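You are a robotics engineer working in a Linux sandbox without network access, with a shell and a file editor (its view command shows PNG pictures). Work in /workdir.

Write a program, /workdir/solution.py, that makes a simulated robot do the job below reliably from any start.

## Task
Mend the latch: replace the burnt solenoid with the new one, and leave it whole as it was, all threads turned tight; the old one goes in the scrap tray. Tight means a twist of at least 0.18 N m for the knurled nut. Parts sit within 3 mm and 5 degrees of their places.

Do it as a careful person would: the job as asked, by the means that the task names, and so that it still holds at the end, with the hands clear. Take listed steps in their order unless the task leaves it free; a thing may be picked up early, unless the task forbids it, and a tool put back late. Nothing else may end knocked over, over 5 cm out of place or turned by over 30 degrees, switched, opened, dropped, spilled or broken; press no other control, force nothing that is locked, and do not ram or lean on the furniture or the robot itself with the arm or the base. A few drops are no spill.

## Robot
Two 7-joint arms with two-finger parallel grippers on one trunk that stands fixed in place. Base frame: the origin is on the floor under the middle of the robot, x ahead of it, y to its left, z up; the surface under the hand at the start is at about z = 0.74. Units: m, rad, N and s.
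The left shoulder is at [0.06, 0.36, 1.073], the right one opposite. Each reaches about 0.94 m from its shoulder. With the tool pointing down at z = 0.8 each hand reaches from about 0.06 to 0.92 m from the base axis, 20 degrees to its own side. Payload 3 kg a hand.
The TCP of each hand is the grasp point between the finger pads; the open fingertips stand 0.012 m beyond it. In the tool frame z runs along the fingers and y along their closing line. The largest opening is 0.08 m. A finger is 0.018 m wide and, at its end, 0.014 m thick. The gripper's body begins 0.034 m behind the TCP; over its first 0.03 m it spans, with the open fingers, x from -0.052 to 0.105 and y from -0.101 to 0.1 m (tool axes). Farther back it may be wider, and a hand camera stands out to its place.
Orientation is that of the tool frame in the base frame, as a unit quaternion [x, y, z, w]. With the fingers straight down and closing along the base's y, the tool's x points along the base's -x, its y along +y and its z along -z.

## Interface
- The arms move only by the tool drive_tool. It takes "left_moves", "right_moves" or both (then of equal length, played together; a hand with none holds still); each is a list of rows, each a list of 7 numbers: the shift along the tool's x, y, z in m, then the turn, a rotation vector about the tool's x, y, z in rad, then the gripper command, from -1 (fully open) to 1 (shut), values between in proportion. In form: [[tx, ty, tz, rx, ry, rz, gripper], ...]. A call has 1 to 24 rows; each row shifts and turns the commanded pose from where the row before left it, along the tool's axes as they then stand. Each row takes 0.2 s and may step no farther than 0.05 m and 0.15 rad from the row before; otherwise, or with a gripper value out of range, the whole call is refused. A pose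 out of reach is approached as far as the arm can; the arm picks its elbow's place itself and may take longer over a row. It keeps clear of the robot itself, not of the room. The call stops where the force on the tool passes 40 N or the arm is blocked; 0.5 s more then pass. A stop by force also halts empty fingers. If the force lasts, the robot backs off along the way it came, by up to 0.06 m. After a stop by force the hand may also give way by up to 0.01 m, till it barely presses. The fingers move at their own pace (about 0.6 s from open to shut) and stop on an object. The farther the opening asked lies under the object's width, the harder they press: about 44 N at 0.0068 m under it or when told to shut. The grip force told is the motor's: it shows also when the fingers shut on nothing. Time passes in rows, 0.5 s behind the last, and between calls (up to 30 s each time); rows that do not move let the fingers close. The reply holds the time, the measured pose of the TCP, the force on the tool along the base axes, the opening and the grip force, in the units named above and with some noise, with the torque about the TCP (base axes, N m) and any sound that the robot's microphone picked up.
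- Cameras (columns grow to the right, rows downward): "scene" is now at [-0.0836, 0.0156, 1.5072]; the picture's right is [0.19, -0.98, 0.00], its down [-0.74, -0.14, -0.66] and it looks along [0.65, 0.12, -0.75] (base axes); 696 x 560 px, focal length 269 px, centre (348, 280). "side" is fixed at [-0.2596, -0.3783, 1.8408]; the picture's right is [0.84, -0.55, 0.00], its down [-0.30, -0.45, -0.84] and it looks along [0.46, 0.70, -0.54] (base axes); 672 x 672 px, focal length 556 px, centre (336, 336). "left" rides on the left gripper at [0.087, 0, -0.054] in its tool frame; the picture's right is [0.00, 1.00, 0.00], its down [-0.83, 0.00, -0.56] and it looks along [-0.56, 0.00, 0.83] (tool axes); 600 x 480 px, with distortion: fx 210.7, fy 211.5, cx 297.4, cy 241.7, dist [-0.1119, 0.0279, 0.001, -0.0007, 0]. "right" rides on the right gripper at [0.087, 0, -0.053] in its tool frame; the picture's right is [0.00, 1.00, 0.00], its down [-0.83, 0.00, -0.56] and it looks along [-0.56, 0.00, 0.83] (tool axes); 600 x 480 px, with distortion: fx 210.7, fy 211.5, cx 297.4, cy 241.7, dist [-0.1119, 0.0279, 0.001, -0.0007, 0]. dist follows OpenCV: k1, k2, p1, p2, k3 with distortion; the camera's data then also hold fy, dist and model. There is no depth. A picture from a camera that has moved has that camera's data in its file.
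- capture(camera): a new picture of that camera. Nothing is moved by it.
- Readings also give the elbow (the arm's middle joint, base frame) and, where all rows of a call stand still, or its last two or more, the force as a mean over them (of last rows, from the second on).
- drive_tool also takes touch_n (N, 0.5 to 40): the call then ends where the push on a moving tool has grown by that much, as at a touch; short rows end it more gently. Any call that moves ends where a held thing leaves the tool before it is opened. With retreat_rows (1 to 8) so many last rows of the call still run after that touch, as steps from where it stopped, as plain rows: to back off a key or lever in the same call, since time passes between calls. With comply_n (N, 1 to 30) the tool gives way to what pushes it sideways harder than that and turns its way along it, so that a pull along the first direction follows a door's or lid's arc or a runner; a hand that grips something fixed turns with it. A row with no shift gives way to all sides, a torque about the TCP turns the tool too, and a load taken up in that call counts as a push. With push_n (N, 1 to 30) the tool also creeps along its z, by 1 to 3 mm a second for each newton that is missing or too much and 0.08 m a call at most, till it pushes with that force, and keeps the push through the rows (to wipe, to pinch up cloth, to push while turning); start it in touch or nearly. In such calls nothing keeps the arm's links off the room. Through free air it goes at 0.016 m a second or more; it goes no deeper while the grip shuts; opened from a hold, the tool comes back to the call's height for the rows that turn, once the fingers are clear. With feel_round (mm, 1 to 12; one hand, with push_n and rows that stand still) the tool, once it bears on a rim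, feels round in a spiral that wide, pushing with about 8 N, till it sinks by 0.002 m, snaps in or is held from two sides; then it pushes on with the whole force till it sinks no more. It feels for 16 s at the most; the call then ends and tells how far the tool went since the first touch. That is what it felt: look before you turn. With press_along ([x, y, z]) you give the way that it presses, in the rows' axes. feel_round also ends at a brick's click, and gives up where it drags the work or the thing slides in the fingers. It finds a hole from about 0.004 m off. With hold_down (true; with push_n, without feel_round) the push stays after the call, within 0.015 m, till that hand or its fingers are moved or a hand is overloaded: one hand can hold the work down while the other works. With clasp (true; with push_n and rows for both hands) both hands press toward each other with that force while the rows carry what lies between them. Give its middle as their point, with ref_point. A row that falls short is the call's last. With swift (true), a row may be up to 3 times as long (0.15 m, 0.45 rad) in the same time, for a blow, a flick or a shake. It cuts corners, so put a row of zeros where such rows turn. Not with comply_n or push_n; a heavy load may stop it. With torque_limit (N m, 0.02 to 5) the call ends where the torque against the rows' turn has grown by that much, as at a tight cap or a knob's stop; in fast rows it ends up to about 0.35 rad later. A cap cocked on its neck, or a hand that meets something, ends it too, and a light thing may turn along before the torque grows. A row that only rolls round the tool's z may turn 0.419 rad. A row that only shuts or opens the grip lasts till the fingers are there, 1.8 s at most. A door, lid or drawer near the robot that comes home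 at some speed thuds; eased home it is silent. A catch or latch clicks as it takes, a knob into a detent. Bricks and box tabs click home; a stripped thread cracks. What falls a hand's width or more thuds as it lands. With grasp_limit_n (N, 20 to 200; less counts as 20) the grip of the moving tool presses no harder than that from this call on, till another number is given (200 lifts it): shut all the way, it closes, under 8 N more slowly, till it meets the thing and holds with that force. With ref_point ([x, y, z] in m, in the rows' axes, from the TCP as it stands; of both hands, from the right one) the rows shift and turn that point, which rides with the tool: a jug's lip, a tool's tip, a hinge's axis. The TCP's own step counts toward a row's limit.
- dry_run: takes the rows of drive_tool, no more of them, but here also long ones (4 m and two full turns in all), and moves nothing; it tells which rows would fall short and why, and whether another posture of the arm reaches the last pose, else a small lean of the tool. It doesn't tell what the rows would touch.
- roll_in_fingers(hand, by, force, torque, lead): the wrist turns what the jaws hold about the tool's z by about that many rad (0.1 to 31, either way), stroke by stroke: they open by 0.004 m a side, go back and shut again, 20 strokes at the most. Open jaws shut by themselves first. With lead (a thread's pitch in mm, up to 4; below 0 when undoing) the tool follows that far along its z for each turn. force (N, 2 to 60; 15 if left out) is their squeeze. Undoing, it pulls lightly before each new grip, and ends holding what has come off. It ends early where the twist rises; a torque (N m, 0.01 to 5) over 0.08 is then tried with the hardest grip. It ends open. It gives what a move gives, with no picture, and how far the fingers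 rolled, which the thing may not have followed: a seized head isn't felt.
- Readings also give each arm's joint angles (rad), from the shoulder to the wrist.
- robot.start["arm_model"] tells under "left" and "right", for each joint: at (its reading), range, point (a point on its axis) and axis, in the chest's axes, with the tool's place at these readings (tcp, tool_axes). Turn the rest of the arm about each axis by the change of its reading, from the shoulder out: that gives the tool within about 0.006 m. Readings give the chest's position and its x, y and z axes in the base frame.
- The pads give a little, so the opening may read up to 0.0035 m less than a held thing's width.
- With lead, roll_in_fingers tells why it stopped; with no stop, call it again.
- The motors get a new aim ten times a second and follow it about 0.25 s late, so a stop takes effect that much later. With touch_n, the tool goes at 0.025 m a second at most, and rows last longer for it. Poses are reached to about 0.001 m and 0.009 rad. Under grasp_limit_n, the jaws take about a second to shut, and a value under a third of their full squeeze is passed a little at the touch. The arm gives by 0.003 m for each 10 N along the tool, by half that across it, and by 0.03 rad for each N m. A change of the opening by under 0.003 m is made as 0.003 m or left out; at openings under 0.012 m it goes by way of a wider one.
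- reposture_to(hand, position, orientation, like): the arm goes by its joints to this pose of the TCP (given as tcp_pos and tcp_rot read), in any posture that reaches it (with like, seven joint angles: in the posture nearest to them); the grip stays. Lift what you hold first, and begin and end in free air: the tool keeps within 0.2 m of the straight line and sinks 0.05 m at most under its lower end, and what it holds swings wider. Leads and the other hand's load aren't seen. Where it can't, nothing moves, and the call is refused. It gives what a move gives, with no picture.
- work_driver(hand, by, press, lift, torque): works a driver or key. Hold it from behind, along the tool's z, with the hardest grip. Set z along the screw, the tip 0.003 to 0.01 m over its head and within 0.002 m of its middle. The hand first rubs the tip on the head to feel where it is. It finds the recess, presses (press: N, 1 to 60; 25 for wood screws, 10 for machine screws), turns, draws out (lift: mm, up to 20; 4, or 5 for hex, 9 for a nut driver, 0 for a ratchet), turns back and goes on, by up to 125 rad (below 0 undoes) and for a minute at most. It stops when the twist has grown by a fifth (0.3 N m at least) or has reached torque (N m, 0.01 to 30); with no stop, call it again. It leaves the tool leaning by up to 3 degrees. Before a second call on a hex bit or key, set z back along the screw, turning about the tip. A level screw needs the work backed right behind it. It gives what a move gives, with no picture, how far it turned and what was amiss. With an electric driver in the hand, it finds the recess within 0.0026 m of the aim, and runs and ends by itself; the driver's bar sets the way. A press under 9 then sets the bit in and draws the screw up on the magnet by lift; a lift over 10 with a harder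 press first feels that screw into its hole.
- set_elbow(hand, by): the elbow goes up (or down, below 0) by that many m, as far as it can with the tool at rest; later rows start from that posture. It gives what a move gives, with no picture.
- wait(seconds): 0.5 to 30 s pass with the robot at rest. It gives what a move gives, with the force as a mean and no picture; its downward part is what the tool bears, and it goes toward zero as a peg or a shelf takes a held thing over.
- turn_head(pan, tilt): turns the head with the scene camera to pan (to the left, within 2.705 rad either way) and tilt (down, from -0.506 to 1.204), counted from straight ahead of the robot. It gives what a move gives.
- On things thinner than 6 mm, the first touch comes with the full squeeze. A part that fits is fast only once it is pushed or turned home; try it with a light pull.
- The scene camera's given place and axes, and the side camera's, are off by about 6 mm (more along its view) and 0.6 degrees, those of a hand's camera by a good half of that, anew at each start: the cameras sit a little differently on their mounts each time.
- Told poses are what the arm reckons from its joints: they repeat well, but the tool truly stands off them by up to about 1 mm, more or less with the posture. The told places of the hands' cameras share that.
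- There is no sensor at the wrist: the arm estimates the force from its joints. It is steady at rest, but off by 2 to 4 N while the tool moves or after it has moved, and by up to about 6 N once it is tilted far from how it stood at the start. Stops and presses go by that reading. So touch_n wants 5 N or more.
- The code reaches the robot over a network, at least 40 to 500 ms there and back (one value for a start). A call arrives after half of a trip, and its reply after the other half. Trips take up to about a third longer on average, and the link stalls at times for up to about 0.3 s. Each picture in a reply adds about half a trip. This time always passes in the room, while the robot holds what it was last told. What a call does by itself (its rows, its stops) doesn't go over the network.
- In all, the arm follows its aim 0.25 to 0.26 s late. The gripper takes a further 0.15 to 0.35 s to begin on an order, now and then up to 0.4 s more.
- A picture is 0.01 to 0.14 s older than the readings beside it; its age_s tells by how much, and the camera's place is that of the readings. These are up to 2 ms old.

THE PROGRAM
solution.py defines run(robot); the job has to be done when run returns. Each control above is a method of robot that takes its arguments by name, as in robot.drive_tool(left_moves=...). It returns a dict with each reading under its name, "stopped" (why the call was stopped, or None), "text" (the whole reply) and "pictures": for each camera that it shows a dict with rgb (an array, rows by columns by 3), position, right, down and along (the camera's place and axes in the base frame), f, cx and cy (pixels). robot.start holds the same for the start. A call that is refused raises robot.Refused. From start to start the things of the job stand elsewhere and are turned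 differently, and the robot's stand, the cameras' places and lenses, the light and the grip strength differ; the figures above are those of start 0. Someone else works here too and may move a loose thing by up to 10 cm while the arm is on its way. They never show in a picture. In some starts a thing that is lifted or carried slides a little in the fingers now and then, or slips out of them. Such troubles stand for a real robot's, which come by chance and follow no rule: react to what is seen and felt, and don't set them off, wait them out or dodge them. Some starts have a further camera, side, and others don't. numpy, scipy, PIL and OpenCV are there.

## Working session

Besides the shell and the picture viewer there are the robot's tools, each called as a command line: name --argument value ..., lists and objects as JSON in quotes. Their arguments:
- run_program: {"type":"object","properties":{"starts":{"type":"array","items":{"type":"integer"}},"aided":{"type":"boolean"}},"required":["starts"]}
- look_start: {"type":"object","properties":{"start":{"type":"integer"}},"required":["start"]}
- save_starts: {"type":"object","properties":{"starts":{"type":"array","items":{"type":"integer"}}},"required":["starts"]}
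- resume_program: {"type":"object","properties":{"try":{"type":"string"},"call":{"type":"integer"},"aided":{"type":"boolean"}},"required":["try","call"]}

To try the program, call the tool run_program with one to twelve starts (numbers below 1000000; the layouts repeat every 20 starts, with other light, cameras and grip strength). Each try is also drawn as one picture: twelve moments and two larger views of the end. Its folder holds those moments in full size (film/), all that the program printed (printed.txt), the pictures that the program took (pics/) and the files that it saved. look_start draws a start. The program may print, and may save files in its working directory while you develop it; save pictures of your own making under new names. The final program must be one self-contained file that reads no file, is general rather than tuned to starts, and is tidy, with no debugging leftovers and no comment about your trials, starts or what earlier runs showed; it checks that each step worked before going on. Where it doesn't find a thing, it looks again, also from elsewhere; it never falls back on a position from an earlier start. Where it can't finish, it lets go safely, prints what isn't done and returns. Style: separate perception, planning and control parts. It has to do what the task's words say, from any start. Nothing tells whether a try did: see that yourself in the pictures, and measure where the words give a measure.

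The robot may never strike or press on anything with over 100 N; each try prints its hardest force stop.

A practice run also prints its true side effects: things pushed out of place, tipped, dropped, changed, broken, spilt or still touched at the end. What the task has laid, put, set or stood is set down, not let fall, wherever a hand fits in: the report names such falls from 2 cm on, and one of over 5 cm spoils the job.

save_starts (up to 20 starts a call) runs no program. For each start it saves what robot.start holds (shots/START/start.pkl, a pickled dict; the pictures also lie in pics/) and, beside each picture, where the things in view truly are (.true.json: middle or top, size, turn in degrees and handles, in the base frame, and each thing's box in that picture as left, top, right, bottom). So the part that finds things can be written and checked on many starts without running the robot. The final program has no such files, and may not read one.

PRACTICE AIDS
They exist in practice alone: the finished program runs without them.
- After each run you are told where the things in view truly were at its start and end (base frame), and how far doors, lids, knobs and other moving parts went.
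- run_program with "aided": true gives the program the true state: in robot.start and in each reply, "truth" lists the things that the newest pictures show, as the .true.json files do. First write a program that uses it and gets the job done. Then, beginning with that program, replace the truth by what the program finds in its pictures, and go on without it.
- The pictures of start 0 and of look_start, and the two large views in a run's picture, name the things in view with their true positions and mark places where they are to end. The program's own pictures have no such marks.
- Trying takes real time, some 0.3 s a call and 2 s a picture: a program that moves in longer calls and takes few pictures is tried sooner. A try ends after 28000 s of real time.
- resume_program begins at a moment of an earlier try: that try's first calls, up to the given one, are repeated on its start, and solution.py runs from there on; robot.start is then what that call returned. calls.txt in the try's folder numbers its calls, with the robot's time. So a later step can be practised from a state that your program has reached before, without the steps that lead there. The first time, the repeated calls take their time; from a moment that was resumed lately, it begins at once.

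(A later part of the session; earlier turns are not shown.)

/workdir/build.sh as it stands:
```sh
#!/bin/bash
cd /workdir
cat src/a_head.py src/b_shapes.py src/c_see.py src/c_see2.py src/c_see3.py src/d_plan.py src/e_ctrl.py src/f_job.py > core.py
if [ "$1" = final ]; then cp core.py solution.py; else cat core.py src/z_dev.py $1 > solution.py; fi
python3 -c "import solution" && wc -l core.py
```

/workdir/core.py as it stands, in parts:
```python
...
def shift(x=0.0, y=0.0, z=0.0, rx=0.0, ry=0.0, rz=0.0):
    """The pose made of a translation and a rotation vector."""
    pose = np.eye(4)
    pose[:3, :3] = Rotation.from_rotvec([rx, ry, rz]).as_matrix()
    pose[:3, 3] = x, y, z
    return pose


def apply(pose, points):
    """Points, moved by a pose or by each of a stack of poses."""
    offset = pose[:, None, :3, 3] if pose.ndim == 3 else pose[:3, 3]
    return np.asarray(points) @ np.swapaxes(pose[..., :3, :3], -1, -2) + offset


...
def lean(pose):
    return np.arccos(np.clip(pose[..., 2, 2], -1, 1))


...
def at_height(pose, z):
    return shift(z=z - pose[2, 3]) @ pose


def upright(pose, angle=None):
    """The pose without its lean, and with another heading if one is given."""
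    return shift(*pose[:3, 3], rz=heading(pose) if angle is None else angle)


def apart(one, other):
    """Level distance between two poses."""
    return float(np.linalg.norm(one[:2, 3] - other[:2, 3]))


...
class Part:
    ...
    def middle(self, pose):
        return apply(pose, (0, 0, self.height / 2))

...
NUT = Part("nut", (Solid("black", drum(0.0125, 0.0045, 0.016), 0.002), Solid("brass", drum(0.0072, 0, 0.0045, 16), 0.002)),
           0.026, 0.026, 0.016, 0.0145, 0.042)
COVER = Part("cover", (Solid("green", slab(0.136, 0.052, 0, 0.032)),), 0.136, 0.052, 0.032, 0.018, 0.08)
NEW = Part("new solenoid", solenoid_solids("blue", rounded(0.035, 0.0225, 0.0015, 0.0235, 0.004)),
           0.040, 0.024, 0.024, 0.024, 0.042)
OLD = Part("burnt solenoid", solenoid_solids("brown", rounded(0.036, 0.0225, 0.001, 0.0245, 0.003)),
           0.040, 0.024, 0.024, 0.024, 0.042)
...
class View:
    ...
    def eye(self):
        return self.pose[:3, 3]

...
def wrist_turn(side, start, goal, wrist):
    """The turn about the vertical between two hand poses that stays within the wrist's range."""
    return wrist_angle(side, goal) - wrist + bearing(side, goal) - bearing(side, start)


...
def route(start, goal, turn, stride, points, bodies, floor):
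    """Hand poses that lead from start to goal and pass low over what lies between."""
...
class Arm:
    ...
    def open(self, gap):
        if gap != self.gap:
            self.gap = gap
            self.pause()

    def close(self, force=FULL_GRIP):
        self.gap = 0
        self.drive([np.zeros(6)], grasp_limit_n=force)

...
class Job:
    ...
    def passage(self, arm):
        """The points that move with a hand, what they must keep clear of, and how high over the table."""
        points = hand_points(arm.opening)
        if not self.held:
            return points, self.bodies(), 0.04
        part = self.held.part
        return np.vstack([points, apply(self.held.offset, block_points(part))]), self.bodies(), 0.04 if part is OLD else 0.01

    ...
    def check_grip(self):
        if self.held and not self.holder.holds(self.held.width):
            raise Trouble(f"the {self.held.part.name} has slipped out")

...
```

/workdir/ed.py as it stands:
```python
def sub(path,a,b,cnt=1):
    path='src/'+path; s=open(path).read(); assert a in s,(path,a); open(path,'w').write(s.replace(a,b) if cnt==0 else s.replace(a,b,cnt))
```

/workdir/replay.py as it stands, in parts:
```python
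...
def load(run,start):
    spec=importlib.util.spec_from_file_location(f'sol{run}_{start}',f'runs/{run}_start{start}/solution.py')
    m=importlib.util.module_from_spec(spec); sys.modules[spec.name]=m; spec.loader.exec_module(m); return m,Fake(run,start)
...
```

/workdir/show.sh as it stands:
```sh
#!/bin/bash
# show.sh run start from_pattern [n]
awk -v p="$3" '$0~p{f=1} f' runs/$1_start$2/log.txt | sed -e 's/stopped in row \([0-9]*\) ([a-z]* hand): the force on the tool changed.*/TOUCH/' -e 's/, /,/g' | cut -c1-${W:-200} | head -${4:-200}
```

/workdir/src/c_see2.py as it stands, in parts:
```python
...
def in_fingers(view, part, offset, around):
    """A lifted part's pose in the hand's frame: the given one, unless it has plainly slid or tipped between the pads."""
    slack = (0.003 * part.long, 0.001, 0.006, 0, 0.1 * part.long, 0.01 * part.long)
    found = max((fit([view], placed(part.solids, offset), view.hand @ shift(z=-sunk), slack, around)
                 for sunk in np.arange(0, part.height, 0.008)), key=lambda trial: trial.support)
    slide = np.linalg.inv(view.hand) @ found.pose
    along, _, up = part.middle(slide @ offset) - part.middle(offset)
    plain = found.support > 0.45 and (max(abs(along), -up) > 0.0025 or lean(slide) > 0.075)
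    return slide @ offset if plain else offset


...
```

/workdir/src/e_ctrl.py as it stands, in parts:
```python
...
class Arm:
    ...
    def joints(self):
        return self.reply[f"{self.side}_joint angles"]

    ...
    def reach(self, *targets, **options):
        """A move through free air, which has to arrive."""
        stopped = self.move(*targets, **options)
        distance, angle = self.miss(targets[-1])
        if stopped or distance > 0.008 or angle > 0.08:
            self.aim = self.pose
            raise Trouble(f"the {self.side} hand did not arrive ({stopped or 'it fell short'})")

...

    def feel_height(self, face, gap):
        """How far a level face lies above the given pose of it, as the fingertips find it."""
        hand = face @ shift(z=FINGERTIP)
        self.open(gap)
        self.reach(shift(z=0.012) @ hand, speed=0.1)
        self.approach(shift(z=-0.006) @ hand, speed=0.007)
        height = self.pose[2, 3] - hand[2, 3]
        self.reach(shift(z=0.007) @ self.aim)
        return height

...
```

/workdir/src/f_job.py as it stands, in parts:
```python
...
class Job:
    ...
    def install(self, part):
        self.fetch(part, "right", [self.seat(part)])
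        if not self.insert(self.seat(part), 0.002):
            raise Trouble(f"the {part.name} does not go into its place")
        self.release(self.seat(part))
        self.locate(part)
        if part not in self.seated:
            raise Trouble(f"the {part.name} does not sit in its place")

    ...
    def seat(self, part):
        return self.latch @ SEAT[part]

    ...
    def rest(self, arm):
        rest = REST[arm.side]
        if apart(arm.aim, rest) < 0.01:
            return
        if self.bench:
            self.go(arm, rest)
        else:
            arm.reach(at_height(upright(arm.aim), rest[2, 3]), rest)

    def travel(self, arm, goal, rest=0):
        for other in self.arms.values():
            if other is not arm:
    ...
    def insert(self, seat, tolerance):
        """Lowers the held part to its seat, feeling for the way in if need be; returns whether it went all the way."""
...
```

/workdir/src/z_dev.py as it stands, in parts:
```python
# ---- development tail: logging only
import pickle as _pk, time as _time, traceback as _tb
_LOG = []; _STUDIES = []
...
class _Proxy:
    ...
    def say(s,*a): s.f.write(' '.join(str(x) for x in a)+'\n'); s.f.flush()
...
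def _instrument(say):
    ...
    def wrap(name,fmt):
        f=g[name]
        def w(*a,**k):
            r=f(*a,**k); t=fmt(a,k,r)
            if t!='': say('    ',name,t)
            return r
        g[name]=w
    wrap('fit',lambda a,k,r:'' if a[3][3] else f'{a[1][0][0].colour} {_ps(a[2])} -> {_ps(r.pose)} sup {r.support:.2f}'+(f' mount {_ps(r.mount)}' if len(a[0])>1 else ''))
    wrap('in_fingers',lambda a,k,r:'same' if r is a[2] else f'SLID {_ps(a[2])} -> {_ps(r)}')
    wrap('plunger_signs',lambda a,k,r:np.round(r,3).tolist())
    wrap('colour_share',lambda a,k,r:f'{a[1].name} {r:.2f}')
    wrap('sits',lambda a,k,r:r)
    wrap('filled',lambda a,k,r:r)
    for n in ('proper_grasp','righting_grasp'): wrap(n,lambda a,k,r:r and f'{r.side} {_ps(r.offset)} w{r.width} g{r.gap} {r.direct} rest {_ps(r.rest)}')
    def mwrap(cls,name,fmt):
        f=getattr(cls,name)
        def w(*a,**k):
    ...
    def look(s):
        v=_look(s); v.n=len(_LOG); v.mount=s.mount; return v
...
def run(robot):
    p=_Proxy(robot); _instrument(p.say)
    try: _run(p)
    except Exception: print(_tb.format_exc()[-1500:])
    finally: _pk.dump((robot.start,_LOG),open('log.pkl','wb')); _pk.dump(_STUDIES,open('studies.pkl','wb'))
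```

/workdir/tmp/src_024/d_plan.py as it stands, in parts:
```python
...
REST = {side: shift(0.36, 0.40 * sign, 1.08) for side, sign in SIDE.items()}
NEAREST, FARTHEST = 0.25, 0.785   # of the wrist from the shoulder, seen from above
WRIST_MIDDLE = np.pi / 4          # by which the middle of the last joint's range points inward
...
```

```bash
cd /workdir && cat src/x_torque.py; grep -il crack runs/025*/log.txt; python3 - <<'EOF'
import pickle,collections,re
c=collections.Counter()
for s in (2,4,8,9,10,12,13,15,16,17,18,19):
    st,L=pickle.load(open(f'/workdir/runs/025_start{s}/log.pkl','rb'))
    for n,k,e in L:
        for kk in e:
            if kk not in ('text',) : c[kk]+=1
        t=e.get('text','')
        for m in re.findall(r'(?i)[^\n]*(?:sound|heard|click|thud|crack)[^\n]*',t): c['SND '+m[:80]]+=1
print({k:v for k,v in c.items() if k.startswith('SND') or v<200})
EOF
for s in 2 4 8 10 13 16 18 12 19; do echo "== $s"; grep -n '>> insert' runs/025_start$s/log.txt | head -1 >/dev/null; W=150 ./show.sh 025 $s 'in_fingers' 14 | grep -v 'capture\|in_fingers' | grep -B2 -A1 "touch_n" | sed -e 's/drive r//' -e 's/ Tz.*//' | head -7; done
```

```text
def run(robot):
    def row(rz=0,g=1,n=1,**k): return robot.drive_tool(right_moves=[[0,0,0,0,0,rz,g]]*n,**k)
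    def yaw(r): return Rotation.from_matrix(Rotation.from_quat(r['right_tcp_rot']).as_matrix()*TOOL_SIGNS).as_euler('xyz')[2]
    def nut():
        r=robot.capture(camera='right'); return [x['yaw'] for x in r['truth'] if x['name']=='knurled nut']
    def meas(tag,r0=None):
        rs=[robot.wait(seconds=0.5) for _ in range(6)]; T=[r['right_ft_torque'][2] for r in rs]
        print(tag,r0 and r0['right_ft_torque'][2],'Tz %.2f sd %.2f yaw %.0f'%(np.mean(T),np.std(T),np.degrees(yaw(rs[-1]))),nut(),[v for k,v in (r0 or {}).items() if 'sound' in k or 'hear' in k] or '')
    row(g=-0.05); row(g=-0.05,rz=0.3,n=3); meas('open'); row(grasp_limit_n=50); meas('shut')
    for k in range(4): meas('L',row(-0.1))
    for k in range(22): meas('T',row(0.1))
    for k in range(12): meas('L',row(-0.1))
{'stopped in row 12 (right hand)': 25, 'stopped in row 5 (right hand)': 19, 'stopped in row 14 (left hand)': 11, 'right hand out of reach, approached as far as the arm can': 35, 'stopped in row 7 (right hand)': 12, 'stopped in row 4 (right hand)': 18, 'stopped in row 18 (right hand)': 12, 'stopped in row 6 (right hand)': 36, 'stopped in row 15 (left hand)': 1, 'stopped in row 3 (right hand)': 20, 'stopped in row 2 (right hand)': 4, 'stopped in row 13 (right hand)': 1, 'stopped in row 10 (right hand)': 5, 'stopped in row 11 (right hand)': 6, 'stopped in row 10 (left hand)': 1, 'stopped in row 13 (left hand)': 1, 'stopped in row 8 (right hand)': 9, 'the right tool went since the first touch': 3, 'stopped in row 9 (right hand)': 2}
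== 2
#128 t298.3  2  [0.399,0.0132,0.7961] [0.3,0.0,90.0] F [-0.1,1.5,0.1]
      TRUTH {'solenoi': ([0.399,0.019,0.784],-90.0,0)}
#129 t300.5  8 {'touch_n': 8.0} [0.3983,0.0132,0.7819] [0.4,0.1,90.0] F [2.3,0.7,1.3]
      TRUTH {'solenoi': ([0.398,0.019,0.77],-90.0,0)}
#130 t302.7  4 {'touch_n': 12} [0.3984,0.0135,0.7772] [0.4,0.1,90.0] F [1.6,-1.9,1.1]
      TRUTH {'solenoi': ([0.398,0.019,0.765],-90.0,0)}
== 4
#134 t312.0  2  [0.4988,-0.036,0.7959] [-0.0,0.2,89.7] F [0.7,-2.0,-3.3]
      TRUTH {'solenoi': ([0.499,-0.03,0.783],-90.0,0)}
#135 t314.4  8 {'touch_n': 8.0} [0.4985,-0.0363,0.7822] [-0.0,0.2,89.7] F [0.3,-3.3,-1.3]
      TRUTH {'solenoi': ([0.498,-0.03,0.769],-90.0,0)}
#136 t316.2  4 {'touch_n': 12} [0.4982,-0.037,0.7776] [-0.0,0.2,89.7] F [0.2,-1.7,0.0]
      TRUTH {'solenoi': ([0.498,-0.031,0.765],-90.0,0)}
== 8
#146 t285.0  2  [0.3988,-0.0873,0.7949] [0.3,0.0,89.6] F [-0.3,0.5,-2.6]
      TRUTH {'solenoi': ([0.399,-0.081,0.783],-90.0,0)}
#147 t286.9  8 {'touch_n': 8.0} [0.3986,-0.0872,0.7817] [0.3,0.0,89.6] F [-0.2,0.1,-2.0]
      TRUTH {'solenoi': ([0.398,-0.081,0.77],-90.0,0)}
#148 t288.3  4 {'touch_n': 12} [0.3982,-0.0875,0.7774] [0.2,0.0,89.6] F [-1.3,0.3,0.1]
      TRUTH {'solenoi': ([0.398,-0.081,0.765],-90.0,0)}
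== 10
#131 t271.6  2  [0.3967,-0.0377,0.7953] [0.4,0.1,88.8] F [-0.8,-1.2,-1.6]
      TRUTH {'solenoi': ([0.397,-0.033,0.783],-91.0,0)}
#132 t273.7  8 {'touch_n': 8.0} [0.3975,-0.0372,0.782] [0.3,0.0,88.9] F [-0.3,-0.4,-0.7]
      TRUTH {'solenoi': ([0.397,-0.033,0.77],-91.0,0)}
#133 t275.3  4 {'touch_n': 12} [0.3979,-0.0359,0.7773] [-0.1,-0.4,89.2] F [2.0,2.4,-0.8]
      TRUTH {'solenoi': ([0.398,-0.032,0.765],-90.0,0)}
== 13
#155 t305.5  2  [0.4971,0.0132,0.7955] [0.0,-0.2,89.8] F [0.1,2.6,-1.0]
      TRUTH {'solenoi': ([0.497,0.017,0.783],-90.0,0)}
#156 t307.6  8 {'touch_n': 8.0} [0.4976,0.013,0.7824] [0.1,-0.1,89.8] F [-1.3,-0.1,0.6]
      TRUTH {'solenoi': ([0.498,0.017,0.77],-90.0,0)}
#157 t309.0  4 {'touch_n': 12} [0.4978,0.013,0.7822] [0.1,-0.1,89.8] F [-1.0,0.6,0.3]
      TRUTH {'solenoi': ([0.498,0.017,0.77],-90.0,1)}
== 16
#185 t341.5  2  [0.4474,-0.0369,0.7952] [-0.1,0.1,89.8] F [0.5,-0.6,-1.2]
      TRUTH {'solenoi': ([0.448,-0.03,0.783],-90.0,0)}
#186 t343.5  8 {'touch_n': 8.0} [0.4478,-0.0371,0.7811] [-0.1,0.1,89.8] F [-0.9,-1.2,-1.1]
      TRUTH {'solenoi': ([0.448,-0.031,0.768],-90.0,0)}
#187 t344.8  3 {'touch_n': 12} [0.4479,-0.0374,0.778] [-0.1,0.1,89.8] F [-0.1,-0.9,0.3]
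      TRUTH {'solenoi': ([0.448,-0.031,0.765],-90.0,0)}
== 18
#133 t285.2  2  [0.4492,-0.0355,0.7954] [-0.1,-0.2,90.0] F [-1.6,-0.8,0.4]
      TRUTH {'solenoi': ([0.449,-0.03,0.783],-90.0,0)}
#134 t287.4  8 {'touch_n': 8.0} [0.449,-0.0361,0.7809] [-0.1,-0.2,90.0] F [-1.3,-0.1,-0.5]
      TRUTH {'solenoi': ([0.448,-0.031,0.769],-90.0,0)}
#135 t288.9  3 {'touch_n': 12} [0.4489,-0.0363,0.777] [-0.1,-0.2,90.0] F [-0.7,-1.6,2.5]
      TRUTH {'solenoi': ([0.448,-0.031,0.765],-90.0,0)}
== 12
#133 t297.9  2  [0.3973,-0.0366,0.7952] [-0.1,-0.2,90.0] F [1.4,-2.7,-0.8]
#134 t299.1  2  [0.3973,-0.0367,0.7958] [0.0,0.0,90.4] F [1.7,-3.0,-1.5]
#135 t301.7  8 {'touch_n': 8.0} [0.3985,-0.0364,0.7763] [-0.2,0.0,90.3] F [0.8,-1.2,-1.2]
      TRUTH {'solenoi': ([0.398,-0.032,0.765],-90.0,0)}
== 19
#140 t302.7  2  [0.3972,0.0123,0.7953] [0.1,-0.1,89.8] F [1.2,0.0,0.3]
      TRUTH {'solenoi': ([0.397,0.018,0.783],-90.0,0)}
#141 t305.2  8 {'touch_n': 8.0} [0.3977,0.0131,0.7773] [0.0,-0.2,90.0] F [2.2,2.0,0.1]
      TRUTH {'solenoi': ([0.398,0.018,0.765],-90.0,0)}
```

```bash
cd /workdir && cat > tmp/e2.py <<'EOF'
import sys; sys.path.insert(0,'.')
from ed import sub
sub('c_see2.py','''    slide = np.linalg.inv(view.hand) @ found.pose
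    along, _, up = part.middle(slide @ offset) - part.middle(offset)
    plain = found.support > 0.45 and (max(abs(along), -up) > 0.0025 or lean(slide) > 0.075)
    return slide @ offset if plain else offset
''','''    slide = np.linalg.inv(view.hand) @ found.pose if found.support > 0.45 else np.eye(4)
    if lean(slide) < 0.075:
        along, _, up = part.middle(slide @ offset) - part.middle(offset)
        slide = shift(x=along * (abs(along) > 0.0025), z=up * (up < -0.002))
    return slide @ offset
''')
sub('f_job.py','self.insert(self.seat(part), 0.002)','self.insert(self.seat(part), 0.003)')
sub('z_dev.py',"'same' if r is a[2]","'same' if np.allclose(r,a[2])")
sub('z_dev.py',"import pickle as _pk,","import warnings; warnings.filterwarnings('ignore','Gimbal')\nimport pickle as _pk,")
EOF
python3 tmp/e2.py; ./build.sh; python3 - <<'EOF'
import pickle,collections,re
for s in (2,4,8,9,10,12,13,15,16,17,18,19):
    st,L=pickle.load(open(f'/workdir/runs/025_start{s}/log.pkl','rb'))
    out=[]
    for i,(n,k,e) in enumerate(L):
        for kk in e:
            if 'out of reach' in kk: out.append((i+1,len(k['right_moves']),[x for x in k if 'moves' not in x],str(e[kk])[:60],e['right_joint angles']))
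    for o in out[:3]: print(s,len(out),o)
EOF
```

```text
1770 core.pyTraceback (most recent call last):
  File "<stdin>", line 7, in <module>
KeyError: 'right_moves'
```

```bash
cd /workdir && python3 - <<'EOF'
import pickle,collections,re
for s in (2,4,8,9,10,12,13,15,16,17,18,19):
    st,L=pickle.load(open(f'/workdir/runs/025_start{s}/log.pkl','rb'))
    out=[]
    for i,(n,k,e) in enumerate(L):
        for kk in e:
            if 'out of reach' in kk: out.append((i+1,n,len(k.get('right_moves',[])),[x for x in k if 'moves' not in x],str(e[kk])[:90],e['right_joint angles']))
    for o in out[:2]: print(s,len(out),o)
EOF
```

```text
2 2 (114, 'set_elbow', 0, ['hand', 'by'], 'row 1', [0.148, 0.297, 0.377, 2.459, -0.244, 0.417, -2.974])
2 2 (173, 'set_elbow', 0, ['hand', 'by'], 'row 1', [0.478, 0.305, 0.389, 2.281, -0.194, 0.588, -3.009])
4 1 (120, 'set_elbow', 0, ['hand', 'by'], 'row 1', [0.185, 0.415, 0.072, 2.218, -0.052, 0.508, -3.108])
8 2 (124, 'set_elbow', 0, ['hand', 'by'], 'row 1', [-1.278, 0.185, 1.412, 2.88, -0.691, 0.293, -2.656])
8 2 (168, 'set_elbow', 0, ['hand', 'by'], 'row 1', [0.04, 0.269, 0.361, 2.386, -0.192, 0.517, -2.998])
9 21 (119, 'set_elbow', 0, ['hand', 'by'], 'row 1', [-0.099, 0.354, 0.726, 2.234, -0.375, 0.674, -2.88])
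9 21 (142, 'set_elbow', 0, ['hand', 'by'], 'row 1', [-2.145, -0.916, 2.794, 1.356, 0.34, 0.923, -3.306])
10 1 (119, 'set_elbow', 0, ['hand', 'by'], 'row 1', [0.222, 0.478, 0.433, 2.175, -0.365, 0.557, -2.892])
12 1 (21, 'set_elbow', 0, ['hand', 'by'], 'row 1', [0.222, 0.435, 0.529, 2.381, -0.524, 0.431, -2.772])
13 1 (121, 'set_elbow', 0, ['hand', 'by'], 'row 1', [-0.391, 0.251, 0.672, 2.604, -0.435, 0.367, -2.834])
15 1 (121, 'set_elbow', 0, ['hand', 'by'], 'row 1', [0.15, 0.527, 0.272, 2.044, -0.234, 0.604, -2.993])
16 2 (63, 'set_elbow', 0, ['hand', 'by'], 'row 1', [0.457, 0.447, 0.265, 2.274, -0.26, 0.449, -2.958])
16 2 (238, 'set_elbow', 0, ['hand', 'by'], 'row 1', [0.606, 0.527, 0.073, 2.042, -0.068, 0.576, -3.094])
17 1 (122, 'set_elbow', 0, ['hand', 'by'], 'row 1', [0.508, 0.358, 0.405, 2.36, -0.288, 0.469, -2.939])
18 1 (120, 'set_elbow', 0, ['hand', 'by'], 'row 1', [0.283, 0.634, 0.421, 1.901, -0.391, 0.682, -2.889])
19 1 (153, 'set_elbow', 0, ['hand', 'by'], 'row 1', [0.506, 0.3, 0.307, 2.388, -0.188, 0.473, -3.011])
```

```bash
cd /workdir && python3 - <<'EOF'
import pickle,numpy as np
st,L=pickle.load(open(f'/workdir/runs/025_start9/log.pkl','rb'))
print([ (j['range']) for j in st['arm_model']['right']['joints']] if 'joints' in st['arm_model']['right'] else st['arm_model']['right'])
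for i,(n,k,e) in enumerate(L):
    if 'right_joint angles' in e and (108<=i+1<=150 or i%25==0) and 'left_moves' not in k: print(i+1,n[:5],len(k.get('right_moves',[])),e['right_tcp_pos'],e['right_joint angles'],e['right_elbow'])
EOF
```

```text
{'at': [0.27873, 0.04398, 0.07767, 1.96035, -0.00332, 1.13761, 0.35954], 'range': [[-2.86234, 2.86234], [-1.72788, 1.72788], [-2.86234, 2.86234], [0.10472, 3.03687], [-2.86234, 2.86234], [-0.57596, 3.12414], [-3.64774, 2.07694]], 'point': [[0.06, -0.36, 0.0], [0.06, -0.36, 0.0], [0.0734, -0.3562, 0.3157], [0.1506, -0.3274, 0.3121], [0.5096, -0.1934, 0.2257], [0.5096, -0.1934, 0.2257], [0.592, -0.1626, 0.1186]], 'axis': [[0.0, 0.0, 1.0], [-0.2752, 0.9614, 0.0], [0.0423, 0.0121, 0.999], [-0.349, 0.9371, 0.0034], [0.85, 0.318, -0.42], [-0.3503, 0.9367, 0.0005], [-0.0004, 0.0003, -1.0]], 'slides': [False, False, False, False, False, False, False], 'tcp': [0.5919, -0.1625, 0.0186], 'tool_axes': [[-1.0, 0.0018, 0.0004], [0.0018, 1.0, 0.0003], [-0.0004, 0.0003, -1.0]]}
26 drive 1 [0.4987, 0.0014, 0.8054] [-0.115, 0.71, 0.784, 2.089, -0.817, 0.677, -2.611] [0.3149, -0.3311, 1.2749]
51 drive 13 [0.4968, 0.0009, 0.8039] [0.78, 0.504, -0.084, 2.145, 0.087, 0.497, 1.51] [0.225, -0.207, 1.31]
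76 drive 2 [0.4975, 0.0008, 0.8124] [0.267, 0.529, 0.403, 2.135, -0.393, 0.548, -0.607] [0.268, -0.2699, 1.308]
111 drive 13 [0.4976, -0.038, 0.8884] [-0.169, 0.38, 0.798, 2.231, -0.436, 0.688, 1.869] [0.2382, -0.3299, 1.3451]
113 drive 5 [0.4977, -0.0379, 0.8886] [-0.417, 0.536, 1.058, 2.206, -0.691, 0.78, 0.466] [0.268, -0.374, 1.324]
115 drive 5 [0.498, -0.0385, 0.8885] [-0.579, 0.778, 1.258, 2.173, -0.963, 0.951, -0.949] [0.304, -0.4249, 1.28]
117 drive 5 [0.4981, -0.0377, 0.8884] [-0.644, 0.995, 1.377, 2.152, -1.154, 1.121, -2.424] [0.3271, -0.46, 1.232]
119 set_e 0 [0.4978, -0.0382, 0.8887] [-0.099, 0.354, 0.726, 2.234, -0.375, 0.674, -2.88] [0.232, -0.3219, 1.3481]
121 drive 14 [0.4268, -0.2255, 0.988] [-0.239, -0.429, 0.607, 2.674, 0.319, 0.852, -1.705] [0.0032, -0.2981, 1.3887]
122 drive 13 [0.3606, -0.401, 1.0809] [-0.733, -0.932, 0.511, 2.735, 0.426, 1.297, -0.527] [-0.07, -0.1889, 1.319]
134 drive 18 [0.6035, 0.1364, 0.8288] [-1.773, -1.183, 2.169, 1.304, 0.986, 1.154, 1.143] [0.1889, -0.0701, 1.1488]
136 drive 5 [0.6043, 0.1365, 0.8291] [-1.862, -1.086, 2.344, 1.312, 0.806, 1.073, -0.374] [0.2048, -0.0839, 1.1699]
138 drive 5 [0.6039, 0.1363, 0.8294] [-1.988, -0.986, 2.56, 1.337, 0.576, 0.986, -1.848] [0.2229, -0.103, 1.19]
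140 drive 5 [0.6043, 0.1365, 0.8296] [-2.147, -0.916, 2.796, 1.356, 0.339, 0.922, -3.309] [0.2459, -0.125, 1.2039]
142 set_e 0 [0.6042, 0.1365, 0.8294] [-2.145, -0.916, 2.794, 1.356, 0.34, 0.923, -3.306] [0.2448, -0.125, 1.2042]
144 drive 14 [0.4821, -0.1322, 0.9542] [-0.927, -0.208, 1.428, 2.433, 0.3, 0.754, -1.663] [0.093, -0.2679, 1.385]
145 drive 14 [0.3608, -0.4012, 1.0791] [-0.932, -1.035, 0.661, 2.719, 0.571, 1.382, -0.674] [-0.042, -0.1381, 1.2901]
176 drive 9 [0.583, 0.0358, 0.7646] [-2.093, -0.848, 2.71, 1.731, 0.527, 0.677, -3.272] [0.2329, -0.1292, 1.2261]
201 drive 5 [0.4976, -0.2688, 0.8548] [-2.346, -0.154, 2.583, 2.58, 0.19, 0.433, -1.712] [0.1737, -0.3069, 1.3752]
251 drive 2 [0.4978, 0.001, 0.8163] [-2.028, -0.522, 2.735, 2.131, 0.377, 0.565, -3.402] [0.188, -0.174, 1.309]
276 drive 20 [0.4984, 0.0011, 0.804] [-1.71, -0.675, 2.421, 2.093, 0.754, 0.654, -0.794] [0.148, -0.1239, 1.2811]
301 drive 12 [0.4985, 0.0006, 0.8032] [-1.375, -1.026, 2.026, 2.044, 1.21, 0.967, 0.848] [0.0771, -0.0619, 1.2059]
326 drive 20 [0.498, 0.0007, 0.8036] [-1.869, -0.6, 2.585, 2.114, 0.579, 0.579, -1.648] [0.1711, -0.147, 1.2941]
```

View /workdir/runs/025_start9/film.png

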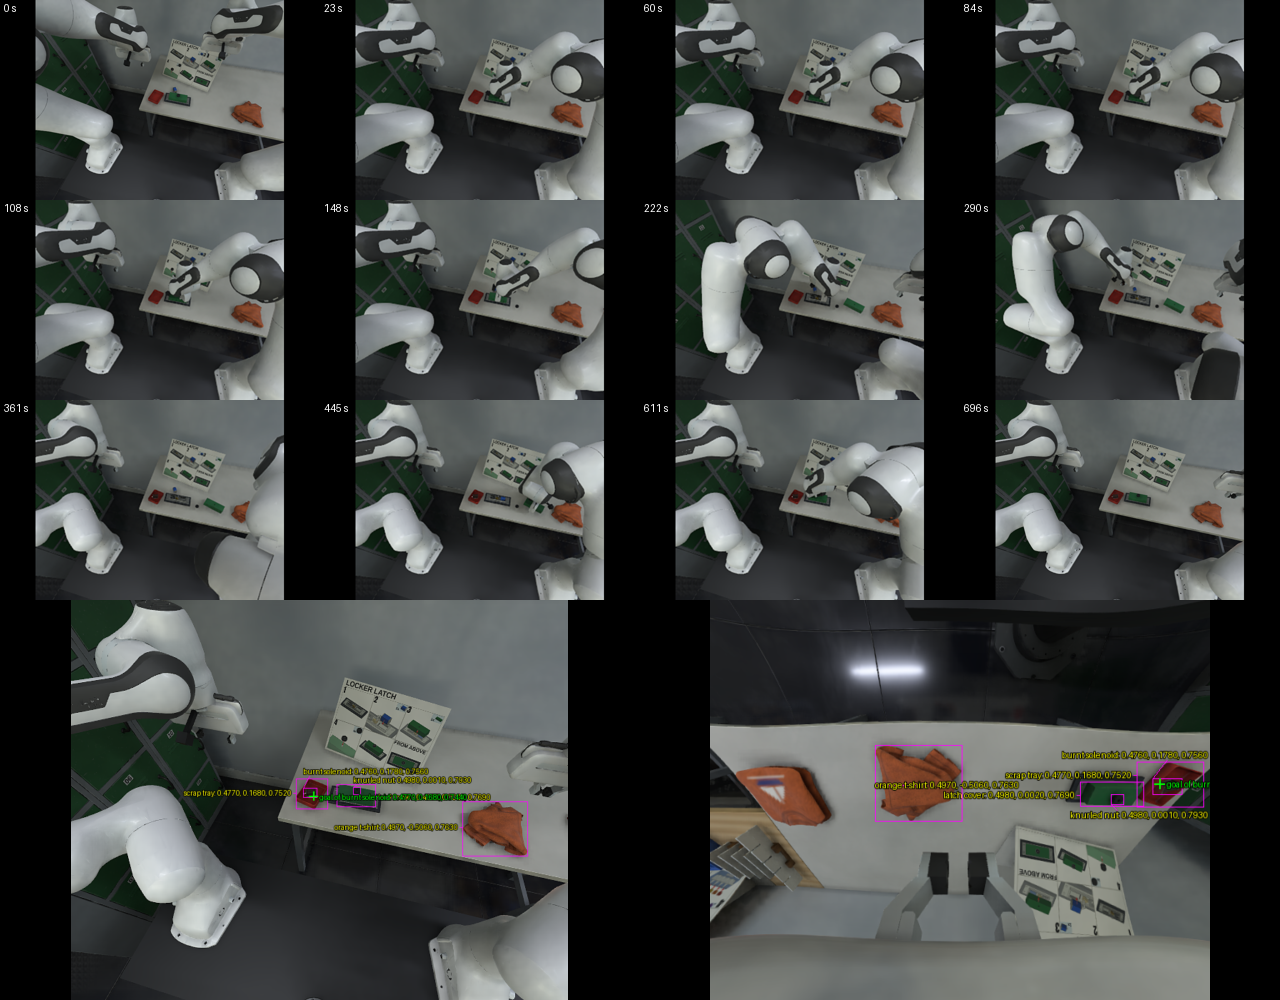

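```bash
cd /workdir && python3 - <<'EOF'
import pickle,numpy as np,glob
for d in sorted(glob.glob('runs/02[45]_start*')):
    st,L=pickle.load(open(d+'/log.pkl','rb'))
    out=[]
    for side,sg in (('right',-1),('left',1)):
        at=False; js=[]
        for i,(n,k,e) in enumerate(L):
            if side+'_tcp_pos' not in e: continue
            p=np.array(e[side+'_tcp_pos']); j=e[side+'_joint angles']; now=np.linalg.norm(p-[0.36,0.4*sg,1.08])<0.02
            js.append(j)
            if now: last=j
            if at and not now and p[2]<0.95: out.append(f"{side[0]}{np.round(last[:3],1).tolist()}->{np.round(j[:3],1).tolist()}"); at=False
            if now: at=True
        out.append(f'max{np.abs(np.array(js)[:,2]).max():.1f}')
    print(d[5:],' '.join(out).replace(', ',','))
EOF
```

```text
024_start1 max1.1 max0.3
024_start11 r[-0.3,-0.8,0.1]->[0.1,0.4,0.8] max1.3 l[-0.0,-0.8,-0.1]->[0.9,0.1,-0.1] max0.7
024_start14 r[-0.5,-0.9,0.3]->[-0.3,0.5,0.8] r[-0.4,-0.8,0.3]->[-0.3,0.5,0.8] r[-0.6,-0.9,0.4]->[-1.9,-0.9,2.3] max2.9 l[0.0,-0.8,-0.1]->[0.7,0.5,0.0] l[-0.2,-0.8,0.1]->[0.4,0.8,0.4] l[-0.9,-1.0,0.7]->[-1.7,-0.9,2.3] max2.5
024_start3 r[0.3,-0.9,-0.4]->[0.4,0.1,0.1] max0.9 l[0.0,-0.8,-0.1]->[1.0,0.0,-0.2] max0.6
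024_start5 r[-0.1,-0.8,-0.1]->[-0.1,0.1,0.5] max1.2 l[0.1,-0.8,-0.2]->[1.0,0.2,-0.1] max0.9
024_start7 r[0.1,-0.8,-0.2]->[0.5,0.6,0.1] max1.1 l[-0.1,-0.8,-0.1]->[0.7,0.2,-0.1] max0.8
025_start10 r[-0.3,-0.8,0.2]->[0.0,0.5,0.6] max1.2 l[-0.1,-0.8,-0.0]->[0.8,0.1,0.0] max0.7
025_start12 r[0.0,-0.8,-0.1]->[0.0,0.0,0.6] max0.9 l[0.1,-0.8,-0.2]->[1.0,0.1,-0.2] max0.8
025_start13 r[-0.4,-0.8,0.2]->[-0.4,0.3,0.7] max1.3 l[-0.0,-0.8,-0.1]->[0.7,0.2,-0.1] max0.9
025_start15 r[-0.4,-0.8,0.2]->[-0.1,0.6,0.6] max1.2 l[0.0,-0.8,-0.1]->[0.8,0.3,0.0] max0.8
025_start16 r[0.3,-0.9,-0.4]->[0.5,0.2,0.1] max0.9 l[0.0,-0.8,-0.1]->[0.8,0.2,-0.1] max0.9
025_start17 r[-0.3,-0.8,0.1]->[0.2,0.4,0.7] max1.3 l[-0.0,-0.8,-0.1]->[0.8,0.1,-0.1] max0.8
025_start18 r[-0.4,-0.8,0.2]->[0.1,0.7,0.6] max1.2 l[-0.0,-0.8,-0.1]->[0.8,0.2,-0.0] max0.8
025_start19 r[-0.3,-0.8,0.1]->[-0.4,-0.1,1.0] max1.0 l[-0.0,-0.8,-0.1]->[0.9,0.0,-0.2] max0.6
025_start2 r[-0.4,-0.8,0.2]->[-0.2,0.4,0.7] max1.2 l[-0.0,-0.8,-0.1]->[0.9,0.0,-0.2] max0.7
025_start4 r[-0.3,-0.8,0.2]->[-0.2,0.5,0.5] max1.1 l[0.0,-0.8,-0.1]->[0.7,0.3,-0.0] max0.8
025_start8 r[-0.4,-0.8,0.2]->[-1.0,-0.0,1.4] max1.4 l[-0.0,-0.8,-0.1]->[0.9,0.2,0.0] max1.0
025_start9 r[-0.3,-0.8,0.1]->[-0.2,0.4,0.8] r[-0.7,-0.9,0.5]->[-1.8,-1.2,2.2] r[-0.9,-1.0,0.7]->[-1.6,-1.2,2.0] max2.9 l[-0.0,-0.8,-0.1]->[0.7,0.3,0.0] l[-0.4,-0.8,0.2]->[0.2,0.6,0.5] l[-0.4,-0.8,0.3]->[-0.1,0.6,0.5] max2.4
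```

```bash
cd /workdir && python3 - <<'EOF'
import pickle,numpy as np,glob
for d in ['runs/024_start3','runs/025_start16','runs/025_start8']:
    st,L=pickle.load(open(d+'/log.pkl','rb'))
    for side,sg in (('right',-1),('left',1)):
        js=[(e[side+'_joint angles'],e[side+'_elbow'],e[side+'_tcp_rot']) for n,k,e in L if side+'_tcp_pos' in e and np.linalg.norm(np.array(e[side+'_tcp_pos'])-[0.36,0.4*sg,1.08])<0.005]
        print(d,side,js[0],js[-1][:2])
EOF
```

```text
runs/024_start3 right ([0.283, -0.873, -0.36, 2.745, -0.286, 1.248, 0.138], [-0.1168, -0.4409, 1.3347], [0.0, 1.0, 0.001, 0.0]) ([-0.288, -0.801, 0.138, 2.751, 0.108, 1.194, -0.239], [-0.1, -0.3011, 1.3521])
runs/024_start3 left ([0.009, -0.822, -0.127, 2.759, -0.096, 1.199, -0.044], [-0.1161, 0.3719, 1.3479], [0.001, 1.0, -0.002, 0.001]) ([-0.393, -0.841, 0.236, 2.756, 0.183, 1.216, -0.297], [-0.1009, 0.273, 1.344])
runs/025_start16 right ([0.271, -0.859, -0.356, 2.742, -0.278, 1.239, 0.124], [-0.114, -0.4379, 1.3381], [0.0, 1.0, 0.003, -0.001]) ([0.295, -0.869, -0.372, 2.742, -0.302, 1.244, 0.145], [-0.1152, -0.4451, 1.3362])
runs/025_start16 left ([0.019, -0.817, -0.134, 2.752, -0.105, 1.204, -0.035], [-0.1138, 0.3741, 1.3489], [0.0, 1.0, 0.0, -0.001]) ([0.838, -1.164, -0.764, 2.702, -0.693, 1.496, 0.541], [-0.0761, 0.5961, 1.2531])
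runs/025_start8 right ([-0.398, -0.846, 0.234, 2.763, 0.19, 1.211, -0.307], [-0.102, -0.2711, 1.3417], [0.001, 1.0, 0.001, 0.003]) ([-0.396, -0.834, 0.236, 2.749, 0.188, 1.218, -0.304], [-0.099, -0.2729, 1.3451])
runs/025_start8 left ([-0.005, -0.826, -0.115, 2.761, -0.087, 1.201, -0.052], [-0.1169, 0.368, 1.3478], [0.0, 1.0, -0.002, 0.002]) ([0.614, -1.016, -0.63, 2.73, -0.538, 1.36, 0.37], [-0.1029, 0.534, 1.296])
```

```bash
cd /workdir && cat > tmp/e3.py <<'EOF'
import sys; sys.path.insert(0,'.')
from ed import sub
sub('d_plan.py','''NEAREST, FARTHEST''','''REST_POSTURE = (0.2, -0.85, -0.3, 2.75, -0.23, 1.22, 0.08)      # from which an arm stretches out with its elbow up
NEAREST, FARTHEST''')
sub('e_ctrl.py','''    def feel_height(''','''    def take_posture(self, joints):
        """Brings the joints as near to these angles as may be, with the hand back where it is."""
        with suppress(self.robot.Refused):
            self.reply = self.robot.reposture_to(hand=self.side, position=self.reply[f"{self.side}_tcp_pos"],
                                                 orientation=self.reply[f"{self.side}_tcp_rot"], like=list(joints))
            self.aim = self.pose

    def feel_height(''')
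sub('f_job.py','''            arm.reach(at_height(upright(arm.aim), rest[2, 3]), rest)
''','''            arm.reach(at_height(upright(arm.aim), rest[2, 3]), rest)
        if abs(arm.joints[0] - REST_POSTURE[0]) > 0.3:
            arm.take_posture(REST_POSTURE)
''')
EOF
python3 tmp/e3.py; ./build.sh; cat src/x_drop.py; cat cases.py | head -40
```

```text
1780 core.py

NAMES={NUT:'knurled nut',COVER:'latch cover',NEW:'solenoid',OLD:'burnt solenoid',TRAY:'scrap tray'}
def _truth(part):
    for n,k,e in reversed(_LOG):
        for x in e.get('truth') or []:
            if x['name']==NAMES[part] and 'centre' in x: return x
def _tp(x):
    c=np.array(x['centre'],float);a=np.radians(x['yaw'])
    if 'solenoid' in x['name']: c[:2]+=0.006*np.array([np.cos(a),np.sin(a)]);a+=np.pi
    return shift(c[0],c[1],x['foot_top_z'][0],rz=a)
def _run(robot):
    job=Job(robot); job.survey(); arm=job.right; say=robot.say
    rng=np.random.default_rng(int(job.latch[0,3]*1e4))
    cases=[]
    def study(part):
        arm.open(0.08)
        x=_truth(part)
        c=np.array(x['centre']); 
        job.travel(arm,with_wrist('right',shift(c[0],c[1],TABLE+0.2),-1.2),rest=1); arm.look(); hi=robot.n
        x=_truth(part); c=np.array(x['centre'])+[*rng.normal(0,0.005,2),0]
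        if c[2]<0.73 or not comfortable('right',upright(shift(*c),1.5)): return False
        ns=[]
        for w in (-135,-45,45,135):
            H=cleared(with_wrist('right',shift(c[0],c[1],max(c[2],0.76)+(0.09 if part is COVER else 0.07)),np.radians(w)),hand_points(0.08),job.bodies())
            arm.reach(upright(H,heading(arm.aim)),H,rest=1); arm.look(); ns.append(robot.n)
        cases.append(dict(part=part.name,hi=hi,ns=ns,truth={p.name:_truth(p) for p in NAMES},latch=job.latch,mount=arm.mount,seated=[p.name for p in job.seated],where={p.name:w for p,w in job.where.items()}))
        say('CASE',len(cases)-1,part.name,_truth(part))
        _pk.dump((cases,job.bench.edges,job.bench.leaflet[1]),open('cases.pkl','wb'))
        return True
    def grab(part):
        for k in range(3):
            x=_truth(part); P=_tp(x); foot,top=x['foot_top_z']
            H=at_height(P,max(top-0.002-0.003*k,foot+0.0145,0.7545))@shift(rz=np.pi/2*(k==2 or (k==1 and part is NUT)))
            if not comfortable('right',H): H=H@shift(rz=np.pi)
            arm.open(0.08 if part is COVER else 0.046)
            job.travel(arm,at_height(H,top+0.03)); arm.lower(H[2,3]); arm.close(40)
            if arm.opening>0.012:
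                job.hold=Hold(arm,part,np.linalg.inv(arm.pose)@upright(P)); arm.move(at_height(arm.aim,0.835),speed=0.06)
                if arm.opening>0.012: return True
            job.hold=None; arm.open(0.05); arm.move(at_height(upright(arm.aim),0.85)); arm.look()
        return False
    def drops(part,n,spots):
        for k in range(n):
            if not job.hold and not grab(part): return
            S=spots()@shift(z=0.06+part.grasp_z+rng.uniform(0,0.015))
            S=upright(S,heading(job.latch)+rng.normal(0,0.5) if part.long else heading(arm.aim))
            S=S@shift(rx=rng.normal(0,0.15),ry=rng.normal(0,0.15))
            job.hold=None
            arm.move(at_height(arm.aim,S[2,3]),S); arm.open(0.08); arm.move(at_height(upright(arm.aim),0.87))
            job.where.pop(part,None)
            if not study(part): return
        if grab(part):
            P={NUT:job.latch@shift(x=-0.2,y=0.06),COVER:job.latch@shift(x=-0.22,y=-0.04),OLD:job.latch@shift(y=0.09),NEW:job.latch@shift(x=-0.07,y=0.09)}[part]
            job.hold=None; arm.move(at_height(P,0.835)); arm.move(at_height(P,0.8)); arm.lower(0.75); arm.open(0.08); arm.rise(0.07); arm.look(); job.where[part]=_tp(_truth(part))
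    def safe(f,*a):
        try: f(*a)
        except Trouble as e: say('TROUBLE',e); job.hold=None; arm.open(0.08); arm.move(at_height(upright(arm.pose),0.88))
    job.unscrew()
    safe(drops,NUT,6,lambda: job.latch@shift(x=rng.uniform(-0.075,0.02),y=rng.choice([-1,1])*rng.uniform(0.022,0.034)))
    job.pick(COVER,'right',[job.seat(COVER)])
    safe(drops,COVER,6,lambda: job.latch@shift(x=rng.uniform(-0.05,0.02),y=rng.choice([-1,1])*rng.uniform(0.0,0.05)))
    job.pick(OLD,'right',[job.seat(OLD)])
    inl=lambda: job.latch@shift(x=rng.uniform(-0.075,-0.02),y=rng.uniform(-0.035,0.035),z=-0.018)
    safe(drops,OLD,5,inl)
    arm.look()
    safe(drops,NEW,6,inl)
from dbg import *
PARTS={p.name:p for p in (NUT,COVER,NEW,OLD,TRAY)}
def getcases(run,s):
    L=loadlog(run,s); cs,edges,lf=pickle.load(open(f'runs/{run}_start{s}/cases.pkl','rb'))
    for i,c in enumerate(cs):
        c['views']=[logview(L,n,c['mount']) for n in c['ns']]; c['high']=logview(L,c['hi'],c['mount']); c['P']=PARTS[c['part']]; c['id']=f'{s}/{i}'
    return cs
def crop(v,c,scene=(),around=(),r=60,sc=2):
    p=np.clip(v.pixels(np.array(c)).round().astype(int),r,v.size-r); h=v.hides; 
    return draw(v,list(scene),around,sc=sc,crop=(p[0]-r,p[1]-r,p[0]+r,p[1]+r))
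```

```bash
cd /workdir && cat > src/x_stress.py <<'EOF'

# ---- development tail: drops things on purpose to exercise the recovery
HARSH=0.0
_rng=np.random.default_rng(); _budget={NUT:2,COVER:2,OLD:1,NEW:2}
_go=Job.go
def _dropping(self,arm,goal,rest=0):
    g=self.held
    if g and _budget[g.part]>0 and apart(arm.aim,goal)>0.03 and lean(arm.aim)<0.1 and _rng.random()<0.65:
        hands=route(arm.aim,goal,wrist_turn(arm.side,arm.aim,goal,arm.wrist),0.008,*self.passage(arm))
        loc=np.array([apply(np.linalg.inv(self.latch),g.part.middle(h@g.offset)) for h in hands])
        w=1.0*((abs(loc[:,0])<0.1+g.part.length/3)&(abs(loc[:,1])<0.055))
        if w.any():
            _budget[g.part]-=1
            w=w+0.1; k=_rng.choice(len(hands),p=w/w.sum())
            arm.reach(*hands[:k+1],speed=0.06)
            if _rng.random()<HARSH:
                arm.reach(shift(z=0.03)@arm.aim); arm.reach(arm.aim@shift(rx=_rng.normal(0,0.2),ry=_rng.normal(0,0.2)))
            self.robot.say('INJECT',g.part.name,np.round(loc[k]*1000))
            arm.open(min(g.width+0.008,0.08)); arm.close(); arm.look()
            self.check_grip()
    return _go(self,arm,goal,rest)
Job.go=_dropping
_print=print
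def print(*a): _print(*[str(x)[:70] for x in a]) if 'slipped out' not in str(a) and 'left the' not in str(a) else None
EOF
sed -i 's/    except Exception: print(_tb.format_exc()\[-1500:\])/    except Exception: import sys; sys.stdout.write(_tb.format_exc()[-1500:])/' src/z_dev.py; ./build.sh src/x_stress.py
```

```text
1780 core.py
```

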